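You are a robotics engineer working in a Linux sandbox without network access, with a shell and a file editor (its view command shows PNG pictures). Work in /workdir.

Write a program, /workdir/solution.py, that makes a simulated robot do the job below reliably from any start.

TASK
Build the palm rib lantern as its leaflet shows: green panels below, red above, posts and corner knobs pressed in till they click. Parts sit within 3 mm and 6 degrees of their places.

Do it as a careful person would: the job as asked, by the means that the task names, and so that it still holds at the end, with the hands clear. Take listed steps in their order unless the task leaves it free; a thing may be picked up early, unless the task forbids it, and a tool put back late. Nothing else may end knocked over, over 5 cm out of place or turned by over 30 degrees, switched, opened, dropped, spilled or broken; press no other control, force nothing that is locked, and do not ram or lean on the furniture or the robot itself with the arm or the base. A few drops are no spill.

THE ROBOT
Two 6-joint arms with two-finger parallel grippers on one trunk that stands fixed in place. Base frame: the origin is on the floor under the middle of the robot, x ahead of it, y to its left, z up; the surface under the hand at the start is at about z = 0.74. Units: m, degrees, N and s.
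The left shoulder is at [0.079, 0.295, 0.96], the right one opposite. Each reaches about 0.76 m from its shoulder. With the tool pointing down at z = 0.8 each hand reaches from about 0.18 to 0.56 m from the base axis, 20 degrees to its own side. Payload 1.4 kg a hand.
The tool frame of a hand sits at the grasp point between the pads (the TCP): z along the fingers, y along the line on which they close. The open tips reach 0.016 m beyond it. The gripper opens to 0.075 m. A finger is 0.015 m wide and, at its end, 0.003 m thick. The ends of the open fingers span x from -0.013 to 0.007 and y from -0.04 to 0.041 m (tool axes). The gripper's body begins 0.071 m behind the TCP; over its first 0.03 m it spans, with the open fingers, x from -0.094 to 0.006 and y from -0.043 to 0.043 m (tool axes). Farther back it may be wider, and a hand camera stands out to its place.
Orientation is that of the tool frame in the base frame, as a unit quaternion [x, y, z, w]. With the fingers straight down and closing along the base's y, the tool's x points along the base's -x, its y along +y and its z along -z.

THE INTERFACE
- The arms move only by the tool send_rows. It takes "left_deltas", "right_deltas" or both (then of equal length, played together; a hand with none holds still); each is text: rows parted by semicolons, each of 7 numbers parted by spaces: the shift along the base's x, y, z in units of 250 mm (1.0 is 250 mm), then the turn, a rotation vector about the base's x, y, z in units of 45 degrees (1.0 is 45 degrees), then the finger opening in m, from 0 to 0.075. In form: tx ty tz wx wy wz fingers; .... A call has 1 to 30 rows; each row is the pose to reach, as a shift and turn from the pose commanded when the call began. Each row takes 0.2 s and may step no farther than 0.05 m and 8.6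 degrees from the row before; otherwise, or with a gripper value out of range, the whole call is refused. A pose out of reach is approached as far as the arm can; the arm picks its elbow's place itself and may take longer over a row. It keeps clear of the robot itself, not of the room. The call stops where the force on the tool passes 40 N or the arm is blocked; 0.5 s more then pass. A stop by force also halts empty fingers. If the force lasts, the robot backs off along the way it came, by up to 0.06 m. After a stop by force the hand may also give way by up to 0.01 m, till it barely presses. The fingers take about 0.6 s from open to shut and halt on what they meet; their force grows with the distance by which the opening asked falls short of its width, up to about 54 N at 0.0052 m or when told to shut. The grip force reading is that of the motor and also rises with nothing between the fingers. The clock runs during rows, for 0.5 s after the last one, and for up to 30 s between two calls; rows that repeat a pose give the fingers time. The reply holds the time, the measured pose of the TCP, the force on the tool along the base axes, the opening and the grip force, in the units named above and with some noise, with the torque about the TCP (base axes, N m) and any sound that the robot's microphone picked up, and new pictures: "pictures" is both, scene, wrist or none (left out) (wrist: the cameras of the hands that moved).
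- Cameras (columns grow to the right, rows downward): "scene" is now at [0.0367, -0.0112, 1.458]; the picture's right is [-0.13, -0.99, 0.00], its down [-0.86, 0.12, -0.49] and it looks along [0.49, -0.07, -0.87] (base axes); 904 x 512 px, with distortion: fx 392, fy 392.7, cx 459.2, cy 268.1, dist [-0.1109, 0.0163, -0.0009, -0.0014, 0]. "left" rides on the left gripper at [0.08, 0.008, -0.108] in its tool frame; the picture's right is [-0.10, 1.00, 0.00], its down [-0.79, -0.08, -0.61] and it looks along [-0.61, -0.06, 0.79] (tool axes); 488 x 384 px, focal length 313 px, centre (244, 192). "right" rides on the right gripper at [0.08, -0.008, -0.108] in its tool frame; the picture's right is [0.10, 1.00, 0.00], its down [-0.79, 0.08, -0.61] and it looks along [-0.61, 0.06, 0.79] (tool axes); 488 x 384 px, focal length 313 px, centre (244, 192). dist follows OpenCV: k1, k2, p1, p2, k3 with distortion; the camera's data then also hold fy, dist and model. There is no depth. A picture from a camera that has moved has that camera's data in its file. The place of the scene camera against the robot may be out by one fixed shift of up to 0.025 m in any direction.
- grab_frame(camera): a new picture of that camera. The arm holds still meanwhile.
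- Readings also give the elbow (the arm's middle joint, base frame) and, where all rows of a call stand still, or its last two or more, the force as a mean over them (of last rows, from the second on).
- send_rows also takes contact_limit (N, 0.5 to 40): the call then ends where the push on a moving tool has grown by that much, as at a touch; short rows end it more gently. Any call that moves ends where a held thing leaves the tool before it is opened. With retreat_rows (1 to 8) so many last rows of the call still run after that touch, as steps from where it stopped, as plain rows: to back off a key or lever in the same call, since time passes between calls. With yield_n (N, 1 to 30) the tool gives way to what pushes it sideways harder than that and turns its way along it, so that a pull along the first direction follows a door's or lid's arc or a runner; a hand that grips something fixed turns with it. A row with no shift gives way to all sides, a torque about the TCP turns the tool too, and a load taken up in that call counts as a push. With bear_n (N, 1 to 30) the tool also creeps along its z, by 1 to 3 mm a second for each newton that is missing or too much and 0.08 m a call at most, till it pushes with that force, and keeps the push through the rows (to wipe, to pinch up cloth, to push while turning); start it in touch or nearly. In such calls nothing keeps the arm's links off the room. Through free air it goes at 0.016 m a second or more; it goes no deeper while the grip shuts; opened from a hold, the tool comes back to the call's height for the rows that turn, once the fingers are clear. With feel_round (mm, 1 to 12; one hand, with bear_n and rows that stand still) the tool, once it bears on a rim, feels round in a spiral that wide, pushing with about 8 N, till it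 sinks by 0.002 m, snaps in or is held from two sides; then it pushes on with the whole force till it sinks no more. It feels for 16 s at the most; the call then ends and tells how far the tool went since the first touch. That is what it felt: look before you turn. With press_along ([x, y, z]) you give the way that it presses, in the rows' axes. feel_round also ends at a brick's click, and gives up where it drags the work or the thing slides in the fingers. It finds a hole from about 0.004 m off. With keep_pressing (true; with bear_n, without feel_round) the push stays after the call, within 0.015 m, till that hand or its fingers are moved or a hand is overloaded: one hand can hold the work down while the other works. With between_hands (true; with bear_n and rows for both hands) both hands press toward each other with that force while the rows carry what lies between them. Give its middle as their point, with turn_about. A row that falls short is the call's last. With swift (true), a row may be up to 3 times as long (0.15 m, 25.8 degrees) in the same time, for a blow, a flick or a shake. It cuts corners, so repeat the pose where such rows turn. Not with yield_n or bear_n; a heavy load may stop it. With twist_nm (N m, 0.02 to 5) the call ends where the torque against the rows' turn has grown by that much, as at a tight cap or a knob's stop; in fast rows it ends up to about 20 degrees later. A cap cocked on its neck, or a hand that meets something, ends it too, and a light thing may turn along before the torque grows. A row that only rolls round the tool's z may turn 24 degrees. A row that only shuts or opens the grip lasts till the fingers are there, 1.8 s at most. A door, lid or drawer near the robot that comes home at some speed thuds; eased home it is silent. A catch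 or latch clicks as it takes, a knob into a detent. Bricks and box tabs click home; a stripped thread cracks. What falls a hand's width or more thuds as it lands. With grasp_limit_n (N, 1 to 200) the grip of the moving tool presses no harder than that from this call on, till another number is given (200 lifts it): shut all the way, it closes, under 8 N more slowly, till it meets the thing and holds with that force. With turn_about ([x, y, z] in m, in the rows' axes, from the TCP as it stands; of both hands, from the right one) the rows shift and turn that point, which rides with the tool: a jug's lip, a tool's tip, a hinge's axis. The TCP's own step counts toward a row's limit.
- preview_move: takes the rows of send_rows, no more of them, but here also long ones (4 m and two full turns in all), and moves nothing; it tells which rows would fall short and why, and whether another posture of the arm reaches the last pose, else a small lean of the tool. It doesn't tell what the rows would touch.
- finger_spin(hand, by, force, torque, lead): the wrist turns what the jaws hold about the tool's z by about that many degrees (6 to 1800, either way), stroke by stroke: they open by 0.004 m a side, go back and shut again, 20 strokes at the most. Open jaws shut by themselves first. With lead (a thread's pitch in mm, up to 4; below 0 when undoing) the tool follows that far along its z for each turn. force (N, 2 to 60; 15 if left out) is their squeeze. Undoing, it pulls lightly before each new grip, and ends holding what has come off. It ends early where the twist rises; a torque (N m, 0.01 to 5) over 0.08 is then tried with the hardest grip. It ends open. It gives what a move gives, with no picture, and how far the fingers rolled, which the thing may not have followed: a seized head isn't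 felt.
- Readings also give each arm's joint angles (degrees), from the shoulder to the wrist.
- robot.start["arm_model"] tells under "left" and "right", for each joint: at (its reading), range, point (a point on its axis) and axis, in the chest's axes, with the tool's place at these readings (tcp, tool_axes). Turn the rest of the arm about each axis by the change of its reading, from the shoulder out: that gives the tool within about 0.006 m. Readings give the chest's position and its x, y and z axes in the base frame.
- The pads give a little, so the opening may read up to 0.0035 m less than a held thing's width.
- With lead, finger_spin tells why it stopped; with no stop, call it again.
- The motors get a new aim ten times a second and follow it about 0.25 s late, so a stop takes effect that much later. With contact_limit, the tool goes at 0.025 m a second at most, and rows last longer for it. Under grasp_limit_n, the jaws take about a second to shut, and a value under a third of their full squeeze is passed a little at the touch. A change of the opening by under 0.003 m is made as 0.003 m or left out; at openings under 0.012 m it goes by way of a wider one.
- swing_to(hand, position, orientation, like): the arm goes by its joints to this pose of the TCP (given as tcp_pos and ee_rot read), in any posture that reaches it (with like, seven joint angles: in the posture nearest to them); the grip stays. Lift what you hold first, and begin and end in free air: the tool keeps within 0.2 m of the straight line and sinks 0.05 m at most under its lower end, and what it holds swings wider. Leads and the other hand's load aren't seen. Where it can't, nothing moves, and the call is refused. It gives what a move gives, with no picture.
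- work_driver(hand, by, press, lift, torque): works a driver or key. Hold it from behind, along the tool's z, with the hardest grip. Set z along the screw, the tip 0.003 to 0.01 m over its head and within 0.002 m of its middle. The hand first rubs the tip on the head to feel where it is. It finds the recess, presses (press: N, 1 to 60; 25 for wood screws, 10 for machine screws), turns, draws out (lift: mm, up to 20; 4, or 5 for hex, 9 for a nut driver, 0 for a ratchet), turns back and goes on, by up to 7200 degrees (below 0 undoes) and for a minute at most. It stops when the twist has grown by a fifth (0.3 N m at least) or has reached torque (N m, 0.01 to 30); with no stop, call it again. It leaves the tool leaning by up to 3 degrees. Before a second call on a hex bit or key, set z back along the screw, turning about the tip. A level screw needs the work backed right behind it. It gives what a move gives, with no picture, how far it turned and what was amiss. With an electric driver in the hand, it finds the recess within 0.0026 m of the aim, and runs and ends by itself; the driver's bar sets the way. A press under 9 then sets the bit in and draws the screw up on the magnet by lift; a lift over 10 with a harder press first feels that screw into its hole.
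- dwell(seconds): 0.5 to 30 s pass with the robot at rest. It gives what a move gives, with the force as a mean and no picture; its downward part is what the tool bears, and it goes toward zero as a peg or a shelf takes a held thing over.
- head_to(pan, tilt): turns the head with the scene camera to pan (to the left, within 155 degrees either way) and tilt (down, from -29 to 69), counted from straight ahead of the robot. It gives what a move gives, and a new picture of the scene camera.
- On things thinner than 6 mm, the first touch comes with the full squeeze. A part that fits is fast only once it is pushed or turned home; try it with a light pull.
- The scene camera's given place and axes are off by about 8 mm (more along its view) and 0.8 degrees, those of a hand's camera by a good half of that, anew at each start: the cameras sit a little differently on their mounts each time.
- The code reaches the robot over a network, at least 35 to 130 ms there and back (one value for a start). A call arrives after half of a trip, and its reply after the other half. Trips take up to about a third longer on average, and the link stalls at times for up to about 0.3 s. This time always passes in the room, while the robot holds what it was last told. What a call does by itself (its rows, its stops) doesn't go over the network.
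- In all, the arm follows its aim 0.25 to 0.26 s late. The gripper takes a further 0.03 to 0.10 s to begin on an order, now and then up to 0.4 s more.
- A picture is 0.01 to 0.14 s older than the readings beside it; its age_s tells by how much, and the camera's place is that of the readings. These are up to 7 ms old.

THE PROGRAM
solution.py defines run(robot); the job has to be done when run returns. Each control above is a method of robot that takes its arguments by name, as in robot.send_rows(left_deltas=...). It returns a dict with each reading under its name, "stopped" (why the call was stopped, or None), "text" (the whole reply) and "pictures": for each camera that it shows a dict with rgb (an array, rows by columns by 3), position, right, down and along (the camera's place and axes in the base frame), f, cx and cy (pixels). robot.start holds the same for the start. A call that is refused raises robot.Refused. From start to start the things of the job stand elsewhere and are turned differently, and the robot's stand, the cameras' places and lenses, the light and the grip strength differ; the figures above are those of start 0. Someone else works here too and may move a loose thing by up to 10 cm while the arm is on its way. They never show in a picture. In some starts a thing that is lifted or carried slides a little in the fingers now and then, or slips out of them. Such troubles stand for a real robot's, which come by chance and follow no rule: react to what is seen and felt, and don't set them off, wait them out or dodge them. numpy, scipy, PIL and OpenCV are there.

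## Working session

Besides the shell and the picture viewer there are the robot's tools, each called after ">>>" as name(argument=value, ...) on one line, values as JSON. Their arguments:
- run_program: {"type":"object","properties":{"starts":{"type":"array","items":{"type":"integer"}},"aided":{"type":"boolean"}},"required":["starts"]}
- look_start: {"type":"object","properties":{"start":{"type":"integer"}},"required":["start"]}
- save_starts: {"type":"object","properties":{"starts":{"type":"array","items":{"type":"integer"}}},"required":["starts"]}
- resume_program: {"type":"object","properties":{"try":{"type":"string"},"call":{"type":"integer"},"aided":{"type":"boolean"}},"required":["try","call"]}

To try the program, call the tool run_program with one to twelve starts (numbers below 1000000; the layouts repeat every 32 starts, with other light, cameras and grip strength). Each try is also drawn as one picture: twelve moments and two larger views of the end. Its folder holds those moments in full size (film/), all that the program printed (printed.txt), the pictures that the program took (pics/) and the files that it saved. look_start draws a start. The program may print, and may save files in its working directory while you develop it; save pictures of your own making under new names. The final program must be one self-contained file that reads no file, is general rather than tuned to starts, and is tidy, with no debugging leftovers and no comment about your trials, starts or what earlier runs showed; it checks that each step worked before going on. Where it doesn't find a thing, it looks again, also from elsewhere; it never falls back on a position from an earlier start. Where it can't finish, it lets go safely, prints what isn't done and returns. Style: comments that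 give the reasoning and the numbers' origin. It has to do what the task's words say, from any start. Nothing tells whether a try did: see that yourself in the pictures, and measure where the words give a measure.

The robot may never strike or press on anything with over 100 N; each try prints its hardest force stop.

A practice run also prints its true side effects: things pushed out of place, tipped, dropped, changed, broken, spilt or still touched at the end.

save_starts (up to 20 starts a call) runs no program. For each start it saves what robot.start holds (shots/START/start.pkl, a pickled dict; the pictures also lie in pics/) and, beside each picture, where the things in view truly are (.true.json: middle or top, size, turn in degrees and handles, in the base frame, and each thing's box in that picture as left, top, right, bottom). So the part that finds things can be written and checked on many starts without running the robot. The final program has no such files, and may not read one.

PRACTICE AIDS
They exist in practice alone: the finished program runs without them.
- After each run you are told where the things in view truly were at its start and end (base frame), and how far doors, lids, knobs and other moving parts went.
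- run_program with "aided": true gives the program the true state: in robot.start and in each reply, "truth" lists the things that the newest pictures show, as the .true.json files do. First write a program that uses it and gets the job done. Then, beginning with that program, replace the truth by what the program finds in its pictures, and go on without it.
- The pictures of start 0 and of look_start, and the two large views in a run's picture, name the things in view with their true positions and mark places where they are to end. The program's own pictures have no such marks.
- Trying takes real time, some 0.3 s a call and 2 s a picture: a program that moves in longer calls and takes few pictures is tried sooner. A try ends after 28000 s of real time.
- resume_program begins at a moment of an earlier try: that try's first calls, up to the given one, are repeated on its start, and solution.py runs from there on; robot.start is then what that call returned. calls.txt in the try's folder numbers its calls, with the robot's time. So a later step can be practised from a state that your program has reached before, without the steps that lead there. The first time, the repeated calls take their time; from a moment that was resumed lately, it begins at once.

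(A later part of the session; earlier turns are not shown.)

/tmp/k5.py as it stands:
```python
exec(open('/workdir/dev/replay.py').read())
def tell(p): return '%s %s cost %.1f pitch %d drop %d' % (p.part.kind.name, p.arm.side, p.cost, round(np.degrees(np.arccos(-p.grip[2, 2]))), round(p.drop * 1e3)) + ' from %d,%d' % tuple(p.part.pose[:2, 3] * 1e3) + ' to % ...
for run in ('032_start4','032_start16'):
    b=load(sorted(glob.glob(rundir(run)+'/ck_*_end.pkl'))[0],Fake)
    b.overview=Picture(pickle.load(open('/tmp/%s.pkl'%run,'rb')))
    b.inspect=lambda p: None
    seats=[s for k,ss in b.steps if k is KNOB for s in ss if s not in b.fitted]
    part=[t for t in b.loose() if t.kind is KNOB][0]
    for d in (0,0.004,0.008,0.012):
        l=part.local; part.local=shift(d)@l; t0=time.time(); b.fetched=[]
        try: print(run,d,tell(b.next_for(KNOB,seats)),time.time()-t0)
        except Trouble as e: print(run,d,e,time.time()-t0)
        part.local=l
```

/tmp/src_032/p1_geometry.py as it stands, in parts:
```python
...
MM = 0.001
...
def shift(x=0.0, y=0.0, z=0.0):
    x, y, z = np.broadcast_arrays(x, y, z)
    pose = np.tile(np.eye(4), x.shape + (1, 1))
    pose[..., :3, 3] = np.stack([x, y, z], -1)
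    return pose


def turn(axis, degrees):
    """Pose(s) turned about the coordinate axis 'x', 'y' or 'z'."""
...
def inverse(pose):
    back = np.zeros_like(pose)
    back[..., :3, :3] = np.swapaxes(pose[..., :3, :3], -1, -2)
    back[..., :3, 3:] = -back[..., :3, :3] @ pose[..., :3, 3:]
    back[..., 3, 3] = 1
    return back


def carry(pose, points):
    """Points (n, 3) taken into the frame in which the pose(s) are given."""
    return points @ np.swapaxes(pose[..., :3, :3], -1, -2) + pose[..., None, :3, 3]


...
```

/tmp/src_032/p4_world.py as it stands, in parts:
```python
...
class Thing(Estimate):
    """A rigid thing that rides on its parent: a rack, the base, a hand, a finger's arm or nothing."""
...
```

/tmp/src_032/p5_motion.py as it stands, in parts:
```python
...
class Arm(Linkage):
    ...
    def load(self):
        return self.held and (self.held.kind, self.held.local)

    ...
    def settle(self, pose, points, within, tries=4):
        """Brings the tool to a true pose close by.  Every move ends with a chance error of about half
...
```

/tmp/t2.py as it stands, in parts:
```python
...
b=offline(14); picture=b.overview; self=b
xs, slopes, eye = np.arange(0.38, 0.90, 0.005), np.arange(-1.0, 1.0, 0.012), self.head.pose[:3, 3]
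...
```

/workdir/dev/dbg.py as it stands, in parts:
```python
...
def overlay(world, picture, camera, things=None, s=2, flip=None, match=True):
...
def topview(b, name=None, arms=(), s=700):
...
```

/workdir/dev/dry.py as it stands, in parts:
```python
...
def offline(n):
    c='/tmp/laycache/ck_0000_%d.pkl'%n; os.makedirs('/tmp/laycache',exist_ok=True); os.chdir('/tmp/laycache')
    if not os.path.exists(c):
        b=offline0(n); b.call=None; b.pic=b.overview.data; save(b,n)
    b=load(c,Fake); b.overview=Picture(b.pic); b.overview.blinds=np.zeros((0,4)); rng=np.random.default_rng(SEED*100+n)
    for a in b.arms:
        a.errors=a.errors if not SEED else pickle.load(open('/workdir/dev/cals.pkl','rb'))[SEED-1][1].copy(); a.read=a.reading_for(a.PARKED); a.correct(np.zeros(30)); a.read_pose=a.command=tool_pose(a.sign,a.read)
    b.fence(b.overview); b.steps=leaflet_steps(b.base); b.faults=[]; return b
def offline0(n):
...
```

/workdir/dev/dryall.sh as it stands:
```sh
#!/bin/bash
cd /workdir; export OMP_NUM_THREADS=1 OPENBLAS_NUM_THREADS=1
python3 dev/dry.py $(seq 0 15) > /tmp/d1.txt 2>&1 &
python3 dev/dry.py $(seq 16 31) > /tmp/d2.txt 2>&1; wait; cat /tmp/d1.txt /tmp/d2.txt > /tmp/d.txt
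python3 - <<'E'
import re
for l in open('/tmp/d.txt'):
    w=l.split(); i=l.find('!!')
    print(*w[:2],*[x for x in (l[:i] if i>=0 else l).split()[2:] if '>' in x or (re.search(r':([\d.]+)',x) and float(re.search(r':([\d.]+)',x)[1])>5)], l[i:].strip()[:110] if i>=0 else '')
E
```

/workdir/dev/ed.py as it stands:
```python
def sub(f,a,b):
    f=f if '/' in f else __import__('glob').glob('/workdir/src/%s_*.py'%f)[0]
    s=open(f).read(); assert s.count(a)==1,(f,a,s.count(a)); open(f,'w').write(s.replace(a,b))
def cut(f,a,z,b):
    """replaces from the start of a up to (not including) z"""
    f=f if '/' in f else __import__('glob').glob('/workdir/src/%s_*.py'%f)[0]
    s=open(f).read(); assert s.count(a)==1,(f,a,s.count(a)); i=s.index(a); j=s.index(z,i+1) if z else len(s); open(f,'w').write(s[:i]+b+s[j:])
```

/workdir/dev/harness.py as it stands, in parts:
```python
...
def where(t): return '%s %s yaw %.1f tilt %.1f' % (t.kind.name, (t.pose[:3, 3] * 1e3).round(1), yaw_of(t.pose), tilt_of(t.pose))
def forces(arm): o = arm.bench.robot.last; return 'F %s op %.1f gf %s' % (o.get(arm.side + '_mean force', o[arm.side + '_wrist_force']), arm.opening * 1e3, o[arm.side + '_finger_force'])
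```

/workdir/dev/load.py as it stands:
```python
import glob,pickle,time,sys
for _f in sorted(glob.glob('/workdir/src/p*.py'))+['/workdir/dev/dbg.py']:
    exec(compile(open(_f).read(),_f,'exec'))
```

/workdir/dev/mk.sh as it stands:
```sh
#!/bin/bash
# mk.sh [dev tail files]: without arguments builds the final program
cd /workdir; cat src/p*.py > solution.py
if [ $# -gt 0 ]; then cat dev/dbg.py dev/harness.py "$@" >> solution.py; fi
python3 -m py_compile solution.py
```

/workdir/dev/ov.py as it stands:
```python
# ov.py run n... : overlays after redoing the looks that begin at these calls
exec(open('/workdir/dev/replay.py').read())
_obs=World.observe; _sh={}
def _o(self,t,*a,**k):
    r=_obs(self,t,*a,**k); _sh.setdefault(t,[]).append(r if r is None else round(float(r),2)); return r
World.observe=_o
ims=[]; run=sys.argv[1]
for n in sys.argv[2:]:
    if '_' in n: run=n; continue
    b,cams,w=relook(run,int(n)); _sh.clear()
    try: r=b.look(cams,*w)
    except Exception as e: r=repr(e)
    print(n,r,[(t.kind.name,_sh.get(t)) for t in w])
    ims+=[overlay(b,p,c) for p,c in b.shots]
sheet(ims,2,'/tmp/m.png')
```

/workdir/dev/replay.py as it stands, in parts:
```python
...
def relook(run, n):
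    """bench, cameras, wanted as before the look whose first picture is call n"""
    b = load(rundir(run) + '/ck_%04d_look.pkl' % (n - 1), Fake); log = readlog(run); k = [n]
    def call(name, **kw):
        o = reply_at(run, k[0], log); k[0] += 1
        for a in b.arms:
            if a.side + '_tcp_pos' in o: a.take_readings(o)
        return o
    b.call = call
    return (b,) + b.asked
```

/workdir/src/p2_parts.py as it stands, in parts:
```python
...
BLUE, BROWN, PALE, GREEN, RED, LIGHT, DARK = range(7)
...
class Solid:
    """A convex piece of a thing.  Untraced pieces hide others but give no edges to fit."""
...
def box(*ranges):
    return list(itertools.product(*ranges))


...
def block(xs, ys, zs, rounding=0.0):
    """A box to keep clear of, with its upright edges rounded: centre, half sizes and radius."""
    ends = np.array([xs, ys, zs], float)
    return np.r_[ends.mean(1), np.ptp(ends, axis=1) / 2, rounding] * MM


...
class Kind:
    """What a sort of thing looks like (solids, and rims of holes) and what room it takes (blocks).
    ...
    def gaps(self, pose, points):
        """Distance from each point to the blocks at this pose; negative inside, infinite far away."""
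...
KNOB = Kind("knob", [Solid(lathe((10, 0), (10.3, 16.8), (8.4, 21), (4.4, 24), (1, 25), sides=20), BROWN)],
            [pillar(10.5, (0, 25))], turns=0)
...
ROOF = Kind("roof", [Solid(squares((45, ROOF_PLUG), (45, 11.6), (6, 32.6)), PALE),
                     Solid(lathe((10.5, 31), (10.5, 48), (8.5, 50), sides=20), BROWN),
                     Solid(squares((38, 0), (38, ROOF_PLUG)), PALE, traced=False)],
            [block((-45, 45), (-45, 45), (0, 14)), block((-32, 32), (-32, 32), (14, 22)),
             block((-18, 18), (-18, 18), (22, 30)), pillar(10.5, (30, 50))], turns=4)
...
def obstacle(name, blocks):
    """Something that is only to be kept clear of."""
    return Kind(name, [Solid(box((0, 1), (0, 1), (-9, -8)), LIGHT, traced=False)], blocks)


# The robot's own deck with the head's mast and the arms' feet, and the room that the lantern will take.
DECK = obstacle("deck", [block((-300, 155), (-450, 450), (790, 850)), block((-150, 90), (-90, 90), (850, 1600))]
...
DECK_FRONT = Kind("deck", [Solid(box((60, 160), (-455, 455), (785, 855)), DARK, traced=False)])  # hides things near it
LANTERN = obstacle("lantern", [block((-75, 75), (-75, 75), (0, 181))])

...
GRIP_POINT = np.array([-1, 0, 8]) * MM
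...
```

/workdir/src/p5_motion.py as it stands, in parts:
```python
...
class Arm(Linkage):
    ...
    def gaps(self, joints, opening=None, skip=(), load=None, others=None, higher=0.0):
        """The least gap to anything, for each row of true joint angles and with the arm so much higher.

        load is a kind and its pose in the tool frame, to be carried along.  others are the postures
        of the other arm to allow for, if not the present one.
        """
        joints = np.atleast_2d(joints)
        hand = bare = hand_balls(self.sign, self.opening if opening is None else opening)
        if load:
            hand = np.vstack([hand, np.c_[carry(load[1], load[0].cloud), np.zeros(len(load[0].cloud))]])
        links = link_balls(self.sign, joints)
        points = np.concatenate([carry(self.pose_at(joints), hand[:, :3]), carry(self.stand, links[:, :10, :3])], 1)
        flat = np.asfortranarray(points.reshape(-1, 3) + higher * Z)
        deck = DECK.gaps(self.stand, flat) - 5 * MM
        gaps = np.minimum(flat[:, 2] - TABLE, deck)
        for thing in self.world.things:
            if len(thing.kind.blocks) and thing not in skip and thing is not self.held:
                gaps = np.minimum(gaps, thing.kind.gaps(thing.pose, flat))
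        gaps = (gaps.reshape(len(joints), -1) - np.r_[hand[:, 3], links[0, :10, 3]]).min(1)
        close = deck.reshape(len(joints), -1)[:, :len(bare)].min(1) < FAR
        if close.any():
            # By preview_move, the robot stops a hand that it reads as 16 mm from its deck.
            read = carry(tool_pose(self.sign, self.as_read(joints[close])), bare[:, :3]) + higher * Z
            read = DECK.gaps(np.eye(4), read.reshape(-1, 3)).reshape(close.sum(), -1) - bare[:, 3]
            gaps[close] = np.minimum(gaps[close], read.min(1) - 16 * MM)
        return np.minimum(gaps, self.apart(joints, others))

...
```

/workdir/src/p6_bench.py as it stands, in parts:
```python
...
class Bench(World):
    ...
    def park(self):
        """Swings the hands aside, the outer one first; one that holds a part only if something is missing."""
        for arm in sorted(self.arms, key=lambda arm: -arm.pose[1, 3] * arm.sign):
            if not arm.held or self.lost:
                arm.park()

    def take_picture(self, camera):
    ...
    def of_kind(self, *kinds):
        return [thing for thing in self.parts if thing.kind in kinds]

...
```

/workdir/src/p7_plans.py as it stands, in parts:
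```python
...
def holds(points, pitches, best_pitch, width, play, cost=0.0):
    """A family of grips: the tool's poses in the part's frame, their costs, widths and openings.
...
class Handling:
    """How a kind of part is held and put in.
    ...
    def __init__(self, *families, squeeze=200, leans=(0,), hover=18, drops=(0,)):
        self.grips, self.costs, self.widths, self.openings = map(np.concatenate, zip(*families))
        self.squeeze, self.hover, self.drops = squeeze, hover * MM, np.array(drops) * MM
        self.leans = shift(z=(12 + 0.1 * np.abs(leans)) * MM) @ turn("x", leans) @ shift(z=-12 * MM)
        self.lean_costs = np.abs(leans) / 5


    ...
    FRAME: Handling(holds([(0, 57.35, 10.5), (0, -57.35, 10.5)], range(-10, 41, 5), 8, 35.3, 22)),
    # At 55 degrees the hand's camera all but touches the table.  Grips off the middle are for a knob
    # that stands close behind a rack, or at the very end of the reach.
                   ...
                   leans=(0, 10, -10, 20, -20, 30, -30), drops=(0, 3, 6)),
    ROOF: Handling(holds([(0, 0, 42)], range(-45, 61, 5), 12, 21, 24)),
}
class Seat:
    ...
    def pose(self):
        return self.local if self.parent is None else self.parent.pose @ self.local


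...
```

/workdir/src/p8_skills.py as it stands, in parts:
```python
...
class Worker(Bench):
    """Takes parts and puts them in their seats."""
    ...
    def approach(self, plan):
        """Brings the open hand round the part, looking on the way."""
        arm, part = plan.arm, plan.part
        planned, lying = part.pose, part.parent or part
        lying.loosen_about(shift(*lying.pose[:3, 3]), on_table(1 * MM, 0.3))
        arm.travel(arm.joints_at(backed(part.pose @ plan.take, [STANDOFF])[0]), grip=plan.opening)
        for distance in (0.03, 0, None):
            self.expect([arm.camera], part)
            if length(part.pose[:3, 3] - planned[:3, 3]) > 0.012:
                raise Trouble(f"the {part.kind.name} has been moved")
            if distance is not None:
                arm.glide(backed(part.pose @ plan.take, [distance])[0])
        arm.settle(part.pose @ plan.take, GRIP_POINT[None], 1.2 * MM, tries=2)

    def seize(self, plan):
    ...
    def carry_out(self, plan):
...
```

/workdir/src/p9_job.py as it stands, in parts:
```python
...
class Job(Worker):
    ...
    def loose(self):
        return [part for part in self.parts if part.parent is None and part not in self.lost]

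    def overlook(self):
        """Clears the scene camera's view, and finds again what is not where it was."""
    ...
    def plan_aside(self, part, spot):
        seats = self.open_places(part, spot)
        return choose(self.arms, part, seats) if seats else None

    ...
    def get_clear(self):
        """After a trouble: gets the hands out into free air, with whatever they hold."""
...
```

```bash
cd /workdir; d=$(ls -d runs/034*); grep -v "lower" $d/dev.txt | cut -c1-200; cat $d/printed.txt
```

```text
== #37 t=106 real=3 wait=2 cpu=1 knob right cost 0.0 pitch 10 drop 0 from 338,96 to 560,-400
  look #39 right | knob [1.0] [-0.1  0.6  0.5  0.   0.   0.1]
  look #41 right | knob [1.0] [-0.1  0.4  0.1  0.   0.   0.2]
  look #43 right | knob [0.94] [ 0.1  0.   0.1  0.   0.  -0.1]
   dome centre in tool [-1.7  0.   5.8]
   seized F [-0.9, -0.9, 0.11] op 19.8 gf 55.8 lean 0
   pic 46
  look #50 right | knob [1.0] [-0.2 -0.4  1.  -0.4  0.5  0. ]
  look #56 right | knob [1.0] [ 0.4  0.9  0.5  0.  -0.1  0. ]
   done, off seat [-0.75 -0.63  0.01 -0.    0.    0.06]
CONFIG -20 (1, 0, 17) 54 200
== #56 t=145 real=33 wait=32 cpu=2 knob right cost 6.1 pitch 54 drop 6 from 559,-399 to 560,-400
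  look #58 right | knob [1.0] [ 0.1 -0.9 -1.1 -0.1 -0.  -0.2]
  look #60 right | knob [1.0] [ 0.6 -0.6 -0.3 -0.1 -0.1  0.3]
  look #62 right | knob [0.92] [ 0.1 -0.6  0.  -0.  -0.1 -1.3]
   dome centre in tool [1.6 0.  9.3]
   seized F [-0.46, -0.16, 0.69] op 19.6 gf 56.2 lean -20
   pic 66
  look #69 right | knob [1.0] [ 0.8  0.7  0.7  0.5 -1.3  0. ]
  look #75 right | knob [1.0] [-1.7 -0.5 -0.3 -0.  -0.  -0.3]
   done, off seat [-0.3  -1.1   0.01 -0.   -0.   -0.65]
CONFIG -30 (1, 0, 17) 54 200
no plan
CONFIG -30 (1, 0, 17) 54 200
no plan
CONFIG -30 (-1, 0, 17) 54 200
no plan
CONFIG -20 (-1, 0, 16) 53 200
== #75 t=181 real=60 wait=58 cpu=3 knob right cost 7.5 pitch 53 drop 3 from 558,-399 to 560,-400
  look #77 right | knob [1.0] [-0.3  0.4 -0.   0.  -0.   0.7]
  look #79 right | knob [1.0] [ 0.6 -0.5 -0.2 -0.  -0.1 -0. ]
  look #81 right | knob [0.92] [ 0.3 -0.3  0.1  0.  -0.1 -0.1]
   dome centre in tool [ 0.2 -0.2 10.7]
   seized F [-0.2, -0.38, 0.29] op 19.4 gf 56.1 lean -20
   pic 84
  look #87 right | knob [0.88, 0.98, 1.0, 0.98, 0.99, 0.21, 0.92, 0.0, 0.88, 1.0, 1.0, 1.0, 0.2, 0.19, 0.09, 0.0] [ 0.9 -1.1  1.7 -3.9 -2.8  0.4]
  look #95 right | knob [0.98] [-1.8  1.2 -0.3 -0.  -0.2 -0.8]
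   done, off seat [-1.03  0.54  0.01 -0.    0.   -0.92]
CONFIG -30 (2, 0, 19) 55 200
== #95 t=212 real=86 wait=81 cpu=5 knob right cost 7.8 pitch 55 drop 6 from 560,-399 to 560,-400
  look #97 right | knob [1.0] [-0.2  0.8  0.1  0.1  0.  -0.2]
  look #99 right | knob [1.0] [ 0.5  0.   0.   0.  -0.   0.5]
  look #101 right | knob [0.99] [ 0.5 -0.5 -0.2 -0.  -0.1  1.3]
   dome centre in tool [ 5.5  0.4 10.9]
   seized F [-0.15, -0.15, 0.21] op 18.2 gf 56.1 lean -30
   pic 104
  look #107 right | knob [0.48, 0.48, 0.54, 0.54, 0.52, 0.47, 0.0, 0.0] [-0. -0. -0.  0. -0. -0.]
  look #113 right | knob [1.0] [-3.3 -3.5  0.   0.1 -0.  -0.2]
   done, off seat [-2.79 -2.    0.02 -0.   -0.    0.03]
CONFIG -30 (-1, 0, 17) 54 200
no plan
CONFIG -40 (1, 0, 17) 53 200
no plan
CONFIG 0 (-3, 0, 17) 52 200
== #113 t=242 real=108 wait=102 cpu=6 knob right cost 1.5 pitch 52 drop 0 from 560,-396 to 560,-400
  look #115 right | knob [1.0] [ 0.1  0.   0.   0.  -0.   0.6]
  look #117 right | knob [1.0] [ 0.4  0.1  0.1  0.1 -0.   1. ]
  look #119 right | knob [0.96] [ 0.2 -0.4  0.   0.  -0.1 -0.6]
   dome centre in tool [-2.1  0.4 11.4]
   seized F [-1.22, -0.16, 0.01] op 19.4 gf 56.1 lean 0
   pic 123
  look #126 right | knob [1.0] [ 0.2 -0.3 -0.  -0.7 -0.4 -0.1]
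  look #132 right | knob [1.0] [-0.3  1.   0.  -0.  -0.1 -0.7]
   done, off seat [-0.24  0.52  0.01 -0.   -0.   -0.65]
CONFIG -10 (-3, 0, 17) 53 200
== #132 t=275 real=131 wait=124 cpu=7 knob right cost 3.5 pitch 53 drop 3 from 560,-400 to 560,-400
  look #134 right | knob [1.0] [ 0.   0.5  0.2  0.1 -0.  -0.1]
  look #136 right | knob [1.0] [ 0.1 -0.4 -0.2 -0.  -0.1  0.5]
  look #138 right | knob [0.93] [ 0.8  0.4 -0.2  0.1 -0.1  0.4]
   dome centre in tool [-0.4  0.4 12.4]
   seized F [-0.2, 0.09, 0.37] op 19.6 gf 55.4 lean -10
   pic 142
  look #145 right | knob [0.99] [-0.8  0.1  1.6 -2.6 -1.2  0.1]
  look #151 right | knob [1.0] [-1.1  1.1  0.1  0.  -0.1  0.7]
   done, off seat [ 0.53  0.42  0.01 -0.   -0.    0.58]
```

```bash
cd /workdir; export OMP_NUM_THREADS=1 OPENBLAS_NUM_THREADS=1; cat > /tmp/e5.py <<'E'
exec(open('/workdir/dev/ed.py').read())
sub('p7','shift(z=(12 + 0.1 * np.abs(leans)) * MM) @ turn("x", leans) @ shift(z=-12 * MM)','shift(z=15 * MM) @ turn("x", leans) @ shift(z=-15 * MM)')
cut('p7','''    # At 55 degrees the hand's camera''','''    ROOF: Handling''','''    # Grips off the middle are for a knob that stands close behind a rack, or at the end of the reach.
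    # There the camera all but touches the table, and the centre of the knob's dome is kept 2.5 mm
    # inside the pads' ends, from which it would be squeezed out.
    KNOB: Handling(holds([(0, 0, 13), (0, 0, 16), (0, 0, 19)], range(-45, 51, 5), 12, 20.6, 18),
                   holds([(4, 0, 17)], range(0, 41, 5), 12, 20.6, 18, cost=2),
                   holds([(-2.5, 0, 17), (-1, 0, 19), (0.5, 0, 21)], range(50, 57), 12, 20.6, 11, cost=1),
                   leans=(0, 10, -10, 20, -20, 25, -25, 30, -30), drops=(0, 3, 6)),
''')
E
python3 /tmp/e5.py; python3 /tmp/k5.py; cat > dev/x5.py <<'E'

_seize = Worker.seize
def _spy_seize(self, plan):
    print('   dome centre in tool', (carry(inverse(plan.arm.pose) @ plan.part.pose, np.array([[0, 0, .015]]))[0] * 1e3).round(1), where(plan.part), plan.arm.read)
    try: _seize(self, plan)
    finally:
        print('   seized', forces(plan.arm), 'lean %.0f' % np.degrees(np.arcsin(plan.take[2, 1])))
Worker.seize = _spy_seize
OVERLAYS = True
def run(robot):
    job = load(glob.glob('/workdir/runs/032_start16/ck_0035_step.pkl')[0], robot)
    Thing(job, DECK_FRONT, np.eye(4), np.zeros(6))
    knob = max(job.of_kind(KNOB), key=lambda k: k.pose[0, 3]); far = knob.pose
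    try:
        job.overlook()
        plan = job.plan_aside(knob, job.base.pose)
        job.carry_out(plan)
    except Trouble as e: print('Trouble', e); job.get_clear()
    job.park()
E
dev/mk.sh dev/x4.py dev/x5.py
```

```text
032_start4 0 knob right cost 5.0 pitch 30 drop 0 from 636,-156 to 300,-52 lean 0 0.6192100048065186
032_start4 0.004 knob right cost 2.6 pitch 30 drop 0 from 640,-156 to 300,-52 lean 0 0.37810564041137695
032_start4 0.008 knob right cost 2.3 pitch 30 drop 0 from 644,-156 to 300,-52 lean 0 0.3768494129180908
032_start4 0.012 knob right cost 2.5 pitch 30 drop 0 from 648,-156 to 300,-52 lean 0 0.4266650676727295
032_start16 0 knob right cost 16.0 pitch 55 drop 3 from 774,-270 to 540,-319 lean -25 1.8708434104919434
032_start16 0.004 knob right cost 17.3 pitch 55 drop 3 from 778,-270 to 540,-319 lean -25 1.5154352188110352
032_start16 0.008 knob right cost 18.9 pitch 55 drop 3 from 782,-270 to 540,-319 lean -30 1.2649989128112793
032_start16 0.012 knob right cost 20.4 pitch 56 drop 6 from 786,-270 to 540,-319 lean -30 0.87898850440979
```

>>> resume_program(try="032_start16", call=35)

```text
start 16: the program ran to its end; ended at 157 s after 25 calls; force stops 0; side effects: none; picture: runs/035_start16/film.png
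truly, at the start (base frame, m): lantern base middle [0.517, 0.083, 0.752], turned -94.0 degrees; candle cup middle [0.701, 0.265, 0.751], turned 138.0 degrees; battery candle middle [0.318, -0.004, 0.771], turned -86.0 degrees; green woven panel middle [0.435, 0.419, 0.776], turned -90.0 degrees; green woven panel middle [0.485, 0.291, 0.776], turned -90.0 degrees; green woven panel middle [0.585, 0.419, 0.776], turned -90.0 degrees; green woven panel middle [0.535, 0.291, 0.776], turned -90.0 degrees; red woven panel middle [0.485, 0.419, 0.776], turned -90.0 degrees; red woven panel middle [0.435, 0.291, 0.776], turned -90.0 degrees; red woven panel middle [0.535, 0.419, 0.776], turned -90.0 degrees; red woven panel middle [0.585, 0.291, 0.776], turned -90.0 degrees; top frame middle [0.466, -0.244, 0.745], turned -149.0 degrees; lantern roof middle [0.348, 0.205, 0.765], turned -14.0 degrees; grooved post middle [0.6, -0.085, 0.829], turned -90.0 degrees; corner knob middle [0.382, 0.091, 0.752], turned -101.0 degrees; grooved post middle [0.6, -0.135, 0.829], turned -90.0 degrees
truly, at the end (base frame, m): lantern base middle [0.517, 0.083, 0.752], turned -94.0 degrees; candle cup middle [0.701, 0.265, 0.751], turned 138.0 degrees; battery candle middle [0.318, -0.004, 0.771], turned -86.0 degrees; green woven panel middle [0.435, 0.419, 0.776], turned -90.0 degrees; green woven panel middle [0.485, 0.291, 0.776], turned -90.0 degrees; green woven panel middle [0.585, 0.419, 0.776], turned -90.0 degrees; green woven panel middle [0.535, 0.291, 0.776], turned -90.0 degrees; red woven panel middle [0.485, 0.419, 0.776], turned -90.0 degrees; red woven panel middle [0.435, 0.291, 0.776], turned -90.0 degrees; red woven panel middle [0.535, 0.419, 0.776], turned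 -90.0 degrees; red woven panel middle [0.585, 0.291, 0.776], turned -90.0 degrees; top frame middle [0.466, -0.244, 0.745], turned -149.0 degrees; lantern roof middle [0.348, 0.205, 0.765], turned -14.0 degrees; grooved post middle [0.6, -0.085, 0.829], turned -90.0 degrees; corner knob middle [0.382, 0.091, 0.752], turned -101.0 degrees; grooved post middle [0.6, -0.135, 0.829], turned -90.0 degrees
```

```bash
cd /workdir; d=$(ls -d runs/035*); cat $d/dev.txt | cut -c1-200; cat $d/printed.txt
```

```text
== #37 t=106 real=4 wait=3 cpu=2 knob right cost 18.3 pitch 55 drop 3 from 776,-267 to 520,-419
  look #39 right | knob [1.0] [-1.3  0.3 -0.7 -0.   0.1 -0. ]
  look #41 right | knob [1.0] [-0.2 -0.3 -0.2 -0.1 -0.1 -0. ]
  look #43 right | knob [0.36, 1.0, 1.0] [ 2.6 -1.5  3.7 -0.1 -0.4 -0.2]
   dome centre in tool [ 5.8  1.  11.2] knob [ 776.1 -267.1  740. ] yaw 0.0 tilt 0.0 [  0.71  86.62  27.57  11.16  76.11 -30.67]
   seized F [-0.57, -0.23, 0.37] op 19.6 gf 55.7 lean -20
  look #51 right | knob [0.59, 0.73, 0.58, 0.51, 0.54, 0.0, 0.0, 0.0, 0.6, 0.72, 0.63, 0.49, 0.5, 0.03, 0.0, 0.0] [-3.8 -0.1  2.   1.4  7.1 -0.2]
     lower #55 to 3.0 push 0.0 circle 0 -> [-1.12 -0.37  1.16  0.02  0.46 -0.15] F [-0.6, -0.9, -0.2] op 19.6 gf 55.2
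  look #59 right | knob [1.0] [ 3.9  6.  -1.5 -0.3  0.1  0.1]
   done, off seat [ 1.46  1.3   0.02 -0.    0.   -0.42]
```

```bash
cd /workdir; export OMP_NUM_THREADS=1 OPENBLAS_NUM_THREADS=1; cat > /tmp/e6.py <<'E'
exec(open('/workdir/dev/ed.py').read())
sub('p8','''        arm.settle(part.pose @ plan.take, GRIP_POINT[None], 1.2 * MM, tries=2)
''','''        tight = plan.cost > 4  # such a grip has little room, or lies at the end of the reach
        arm.settle(part.pose @ plan.take, GRIP_POINT[None], (0.7 if tight else 1.2) * MM, tries=4 if tight else 2)
''')
sub('/workdir/dev/replay.py','''    b.call = call
''','''    b.call = call
    if not any(t.kind is DECK_FRONT for t in b.things): Thing(b, DECK_FRONT, np.eye(4), np.zeros(6))
''')
E
python3 /tmp/e6.py; python3 dev/ov.py 032_start26 125 127 032_start5 738 740; rm -rf /tmp/laycache; time dev/dryall.sh
```

```text
125 [True] [('cup', [0.9])]
127 [False] [('cup', [0.27, 0.27, 0.22, 0.24])]
738 [True] [('knob', [0.46, 0.46])]
740 [None] [('knob', [None])]
0 9s rooR:0.2/10>500,-540 basL:0.2/10>340,0 
1 7s rooR:0.0/10>480,-560 knoL:0.0/10>300,160 basL:0.3/10>340,0 
2 6s knoR:0.0/10>380,-379 basL:0.4/15>360,0 knoR:6.6/50>440,-299 
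3 10s rooR:0.1/10>540,-319 canL:0.0/10>340,300 knoL:0.0/10>340,380 knoR:0.0/10>320,-359 basL:0.2/10>350,0 
4 8s rooR:0.0/15>380,-540 knoR:0.0/10>320,-159 knoR:0.0/10>460,-119 knoL:0.0/10>380,220 basL:0.3/15>350,0 
5 11s rooR:0.0/10>440,-560 basL:0.3/10>340,15 knoR:4.3/15>260,-299 
6 17s rooR:0.2/10>420,-560 canL:0.0/10>300,300 cupR:0.0/10>300,120 basR:0.4/15>320,-45 
7 6s basR:0.3/10>340,-30 
8 7s knoL:0.0/10>300,160 basL:0.3/10>350,0 canR:6.1/40>380,-500 knoR:5.2/45>340,240 
9 6s rooR:0.1/10>380,-459 basL:0.4/10>310,-15 
10 8s rooR:0.1/10>380,-459 knoL:0.0/10>340,220 basL:0.1/10>340,30 knoR:9.0/52>500,-279 
11 7s rooR:0.1/10>500,-459 basL:0.4/10>340,-30 
Traceback (most 
File "/workdir/dev/dry.py", <module> 
try: p=b.next_for(kind,free) 
~~~~~~~~~~^^^^^^^^^^^ 
File "/workdir/src/p9_job.py", 
self.inspect(parts) 
~~~~~~~~~~~~^^^^^^^ 
File "/workdir/src/p9_job.py", 
camera = 
~~~~~~~~~^^^^^^^^^^^^^^^^^^^^^^^^^^^^^^^^^^^^^^^^^^^^^ 
File "/workdir/src/p9_job.py", 
arm.travel(view, grip=0.075) 
~~~~~~~~~~^^^^^^^^^^^^^^^^^^ 
File "/workdir/src/p5_motion.py", 
self.send(poses + 
~~~~~~~~~^^^^^^^^^^^^^^^^^^^^^^^^^^^^^^ 
File "/workdir/src/p5_motion.py", 
reply = 
TypeError: 'NoneType' 
16 10s canR:0.0/10>380,-379 knoL:0.0/10>340,380 knoR:0.0/10>480,-79 basL:0.2/10>350,0 cupL:5.6/45>320,-159 knoR:14.2/53>440,-379 
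17 9s rooR:0.1/10>540,-359 basL:0.2/10>340,0 
18 18s basR:0.3/10>340,-15 
19 12s rooR:0.0/10>380,-480 knoR:0.1/10>340,-379 basL:0.3/10>360,15 
20 15s canR:0.0/10>380,-299 knoL:0.2/10>440,400 basR:0.4/10>360,-30 
21 9s rooR:0.1/10>360,-359 cupR:0.0/10>380,-480 basL:0.2/10>310,45 
22 11s rooR:0.1/10>500,-459 knoL:0.0/10>320,440 basL:0.3/10>340,0 
23 12s cupR:0.0/10>440,-419 basL:0.2/10>340,0 
24 9s rooL:0.1/10>320,560 basL:0.2/10>340,30 
25 36s rooR:0.1/10>480,-439 basL:0.2/10>360,0 knoR:11.2/51>380,-459 
26 10s knoL:0.0/10>320,560 knoR:0.0/10>420,-379 basL:0.3/10>310,30 cupL:9.0/10>520,440 
27 9s rooR:0.0/10>440,-480 knoR:3.9/40>540,-419 basL:0.2/10>340,-30 
28 7s rooR:0.1/10>420,-560 cupL:0.0/10>340,300 knoL:1.7/30>340,-219 knoL:0.0/15>380,200 basL:0.2/15>350,15 
29 14s basL:0.3/10>360,45 rooR:2.0/5>440,-419 
30 6s rooR:0.0/10>480,-520 basL:0.2/10>330,0 
31 17s cupL:0.0/10>380,500 basR:0.3/10>350,45 
real	8m11.249s
user	12m43.956s
sys	0m9.452s
```

```bash
cd /workdir; export OMP_NUM_THREADS=1 OPENBLAS_NUM_THREADS=1; sed -i 's/b.faults=\[\]; return b/b.faults=[]; b.inspect=lambda p: None; return b/' dev/dry.py; python3 dev/dry.py 12 13 14 15 | cut -c1-600 & cat > /tmp/k8.py <<'E'
exec(open('/workdir/dev/replay.py').read())
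np.set_printoptions(suppress=True,linewidth=200,precision=1)
# rays through the deck's edge in the pictures
for run,ns in (('032_start26',(125,127)),('032_start5',(738,740))):
    rows=[]
    for n in ns:
        b,cams,w=relook(run,n); p=b.take_picture(cams[0]); c=cams[0].pose
        im=p.rgb; 
        for u in (30,120,380,460):
            col=p.shares[BLUE][:,u]+p.shares[PALE][:,u]
            v=np.flatnonzero(col>0.5)
            if not len(v): continue
            v=v.min() if False else v.max()
            up=np.flatnonzero(col>0.5).min()
            # the deck lies at the picture's top (camera is upside down in the overlay)
            ray=c[:3,:3]@np.r_[(np.array([u,up-0.5])-p.centre)/p.focal,1]
            rows.append((c[0,3],c[2,3],ray[0]/ray[2]))
            print(run,n,u,up,'cam',c[:3,3]*1e3,'x at z=850: %.1f'%((c[0,3]+(0.85-c[2,3])*ray[0]/ray[2])*1e3),'slope %.2f'%(ray[0]/ray[2]))
    r=np.array(rows); A=np.c_[np.ones(len(r)),-r[:,2]]; print('edge x,z',np.linalg.lstsq(A,r[:,0]-r[:,1]*r[:,2],rcond=None)[0]*1e3)
E
python3 /tmp/k8.py; wait
```

```text
032_start26 125 30 57 cam [151.2 368.4 919.6] x at z=850: 170.5 slope -0.28
032_start26 125 120 81 cam [151.2 368.4 919.6] x at z=850: 172.4 slope -0.31
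032_start26 125 380 125 cam [151.2 368.4 919.6] x at z=850: 172.7 slope -0.31
032_start26 125 460 141 cam [151.2 368.4 919.6] x at z=850: 173.4 slope -0.32
032_start26 127 30 156 cam [149.1 367.7 888.8] x at z=850: 173.4 slope -0.63
032_start26 127 120 173 cam [149.1 367.7 888.8] x at z=850: 174.1 slope -0.64
032_start26 127 460 230 cam [149.1 367.7 888.8] x at z=850: 175.7 slope -0.68
edge x,z [170.1 856.7]
032_start5 738 30 189 cam [ 151.5 -240.8  919.3] x at z=850: 171.8 slope -0.29
032_start5 738 120 172 cam [ 151.5 -240.8  919.3] x at z=850: 171.4 slope -0.29
032_start5 738 380 124 cam [ 151.5 -240.8  919.3] x at z=850: 170.6 slope -0.28
032_start5 738 460 107 cam [ 151.5 -240.8  919.3] x at z=850: 169.8 slope -0.26
032_start5 740 30 321 cam [ 142.5 -237.5  889. ] x at z=850: 175.8 slope -0.85
032_start5 740 380 262 cam [ 142.5 -237.5  889. ] x at z=850: 174.5 slope -0.82
032_start5 740 460 248 cam [ 142.5 -237.5  889. ] x at z=850: 174.1 slope -0.81
edge x,z [168.9 857.2]
12 8s knoR:0.0/10>440,-540 basR:0.3/10>360,-30 cupL:1.2/25/d3 !!no candle can be reached [[641.0, 93.0]] posR:0.4/15 posR:0.1/15 posR:0.2/15 posR:0.2/15 greL:2.7/25/d8 greL:1.1/20/d8 greL:3.9/30/d24 greL:1.4/20/d8 redR:1.0/25 redL:0.8/20 redL:2.8/30 redL:1.0/20 topR:0.9/5 knoR:0.4/20 knoR:0.2/10 knoR:0.1/10 knoR:0.1/10 rooR:0.2/15
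13 8s rooR:0.2/10>500,-379 knoL:0.1/10>320,160 knoR:0.0/10>380,-480 knoR:0.0/10>320,-359 knoR:0.1/10>320,-439 basL:0.2/10>340,0 cupL:0.1/10 canL:0.1/10 posR:0.6/20 posR:0.2/15 posR:0.2/15 posR:0.2/15 greL:1.7/25/d8 greL:1.5/20/d8 greL:2.0/25/d8 greL:1.4/20/d8 redL:1.2/25 redL:1.2/20 redL:1.6/25 redL:1.2/20 topR:1.0/5 knoL:0.1/15 knoR:0.1/15 knoR:0.1/15 knoR:0.1/10 rooR:0.3/15
14 15s knoR:0.0/10>460,-399 cupL:3.0/10>380,520 knoR:0.5/20>540,-419 basL:0.2/10>320,45 cupL:0.1/10 canL:0.7/0 posR:0.6/20 posR:0.3/10 posR:0.2/10 posR:0.1/10 greL:1.7/20/d8 greL:1.3/20/d8 greL:1.5/20/d8 greL:2.1/15/d16 redL:1.3/20 redL:0.9/20 redL:1.2/20 redL:2.3/20 topR:1.3/5 knoL:0.6/20 knoR:0.1/15 knoR:0.1/15 knoR:0.1/10 rooL:2.0/20
15 11s basL:0.3/10>340,-30 cupR:0.2/10 canL:0.0/10 posR:0.3/15 posR:0.2/15 posR:0.2/15 posR:0.2/15 greL:1.8/25/d8 greL:1.2/20/d8 greL:3.8/25/d8 greL:1.4/20/d8 redR:0.7/25 redL:0.8/20 redL:2.8/30 redL:1.0/20 topR:0.8/5 knoR:0.3/15 knoR:0.1/10 knoR:1.0/25 rooR:0.3/15
```

```bash
cd /workdir; export OMP_NUM_THREADS=1 OPENBLAS_NUM_THREADS=1; cat > /tmp/e7.py <<'E'
exec(open('/workdir/dev/ed.py').read())
cut('p2',"# The robot's own deck with","LANTERN = obstacle(",'''# The robot's own deck with the head's mast and the arms' feet.  The deck also hides things near it.
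TRUNK = [block((-150, 90), (-90, 90), (850, 1600))] + [block((5, 115), (y - 55, y + 55), (850, 1020), 55) for y in (-300, 300)]
DECK = obstacle("deck", [block((-300, 169), (-450, 450), (790, 856))] + TRUNK)
DECK_FRONT = Kind("deck", [Solid(box((60, 175), (-455, 455), (785, 860)), DARK, traced=False)])
# By preview_move, the robot stops a hand that it reads as 16 mm from these blocks.
KEEP_OUT, KEEP_OUT_GAP = obstacle("deck", [block((-300, 155), (-450, 450), (790, 850))] + TRUNK), 16 * MM
''')
sub('p2','''LANTERN = obstacle("lantern", [block((-75, 75), (-75, 75), (0, 181))])''','''LANTERN = obstacle("lantern", [block((-75, 75), (-75, 75), (0, 181))])  # the room that it will take''')
sub('p5','DECK.gaps(self.stand, flat) - 5 * MM','DECK.gaps(self.stand, flat)')
sub('p5','''            # By preview_move, the robot stops a hand that it reads as 16 mm from its deck.
''','')
sub('p5','read = DECK.gaps(np.eye(4)','read = KEEP_OUT.gaps(np.eye(4)')
sub('p5','read.min(1) - 16 * MM','read.min(1) - KEEP_OUT_GAP')
E
python3 /tmp/e7.py; python3 dev/ov.py 032_start26 125 127 032_start5 738 740; cat > /tmp/k9.py <<'E'
__name__='x'
exec(open('/workdir/dev/dry.py').read())
b=offline(12); print([where(t) for t in b.loose()]); print((b.wall.kind.blocks[::2]*1e3).round())
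topview(b,'/tmp/t.png'); o=overlay(b,b.overview,b.head,s=2)[:700,300:1500]; t=cv2.imread('/tmp/t.png'); t=cv2.resize(t,None,fx=700/len(t),fy=700/len(t)); cv2.imwrite('/tmp/m.png',np.hstack([o,t]))
E
python3 /tmp/k9.py
```

```text
125 [True] [('cup', [1.0])]
127 [None] [('cup', [None])]
738 [None] [('knob', [None])]
740 [None] [('knob', [None])]
['base [387. -45. 740.] yaw 11.8 tilt 0.0', 'panel rack [408.2 206.3 740. ] yaw 0.6 tilt 0.0', 'post rack [ 502.6 -308.2  740. ] yaw 0.6 tilt 0.0', 'top frame [ 311.3 -502.   740. ] yaw -24.1 tilt 0.0', 'roof [ 300.4 -327.7  740. ] yaw -3.3 tilt 0.0', 'candle [641.2  93.1 740. ] yaw 0.0 tilt 0.0', 'cup [558.1  58.2 740. ] yaw 0.0 tilt 0.0', 'knob [ 477.9 -468.2  740. ] yaw 0.0 tilt 0.0', 'knob [ 442.5 -176.7  740. ] yaw 0.0 tilt 0.0', 'knob [504.2 -67.5 740. ] yaw 0.0 tilt 0.0', 'knob [ 243.5 -114.3  740. ] yaw 0.0 tilt 0.0']
[[ 720. -623.   30.   50.    4.   30.    0.]
 [ 755. -638.   30.   50.   16.   30.    0.]
 [ 650. -124.   30.   50.  185.   30.    0.]
 [ 665.   85.   30.   50.   25.   30.    0.]
 [ 855.  483.   30.   50.    9.   30.    0.]
 [ 825.  482.   30.   50.    8.   30.    0.]
 [ 810.  485.   30.   50.    4.   30.    0.]
 [ 785.  481.   30.   50.    8.   30.    0.]
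 [ 775.  486.   30.   50.    4.   30.    0.]
 [ 750.  480.   30.   50.    8.   30.    0.]
 [ 730.  481.   30.   50.    8.   30.    0.]
 [ 710.  481.   30.   50.    8.   30.    0.]
 [ 690.  480.   30.   50.    8.   30.    0.]
 [ 670.  478.   30.   50.    7.   30.    0.]
 [ 655.  479.   30.   50.    7.   30.    0.]
 [ 640.  480.   30.   50.    7.   30.    0.]
 [ 625.  480.   30.   50.    7.   30.    0.]
 [ 605.  477.   30.   50.   10.   30.    0.]
 [ 585.  477.   30.   50.   10.   30.    0.]
 [ 570.  477.   30.   50.    7.   30.    0.]]
```

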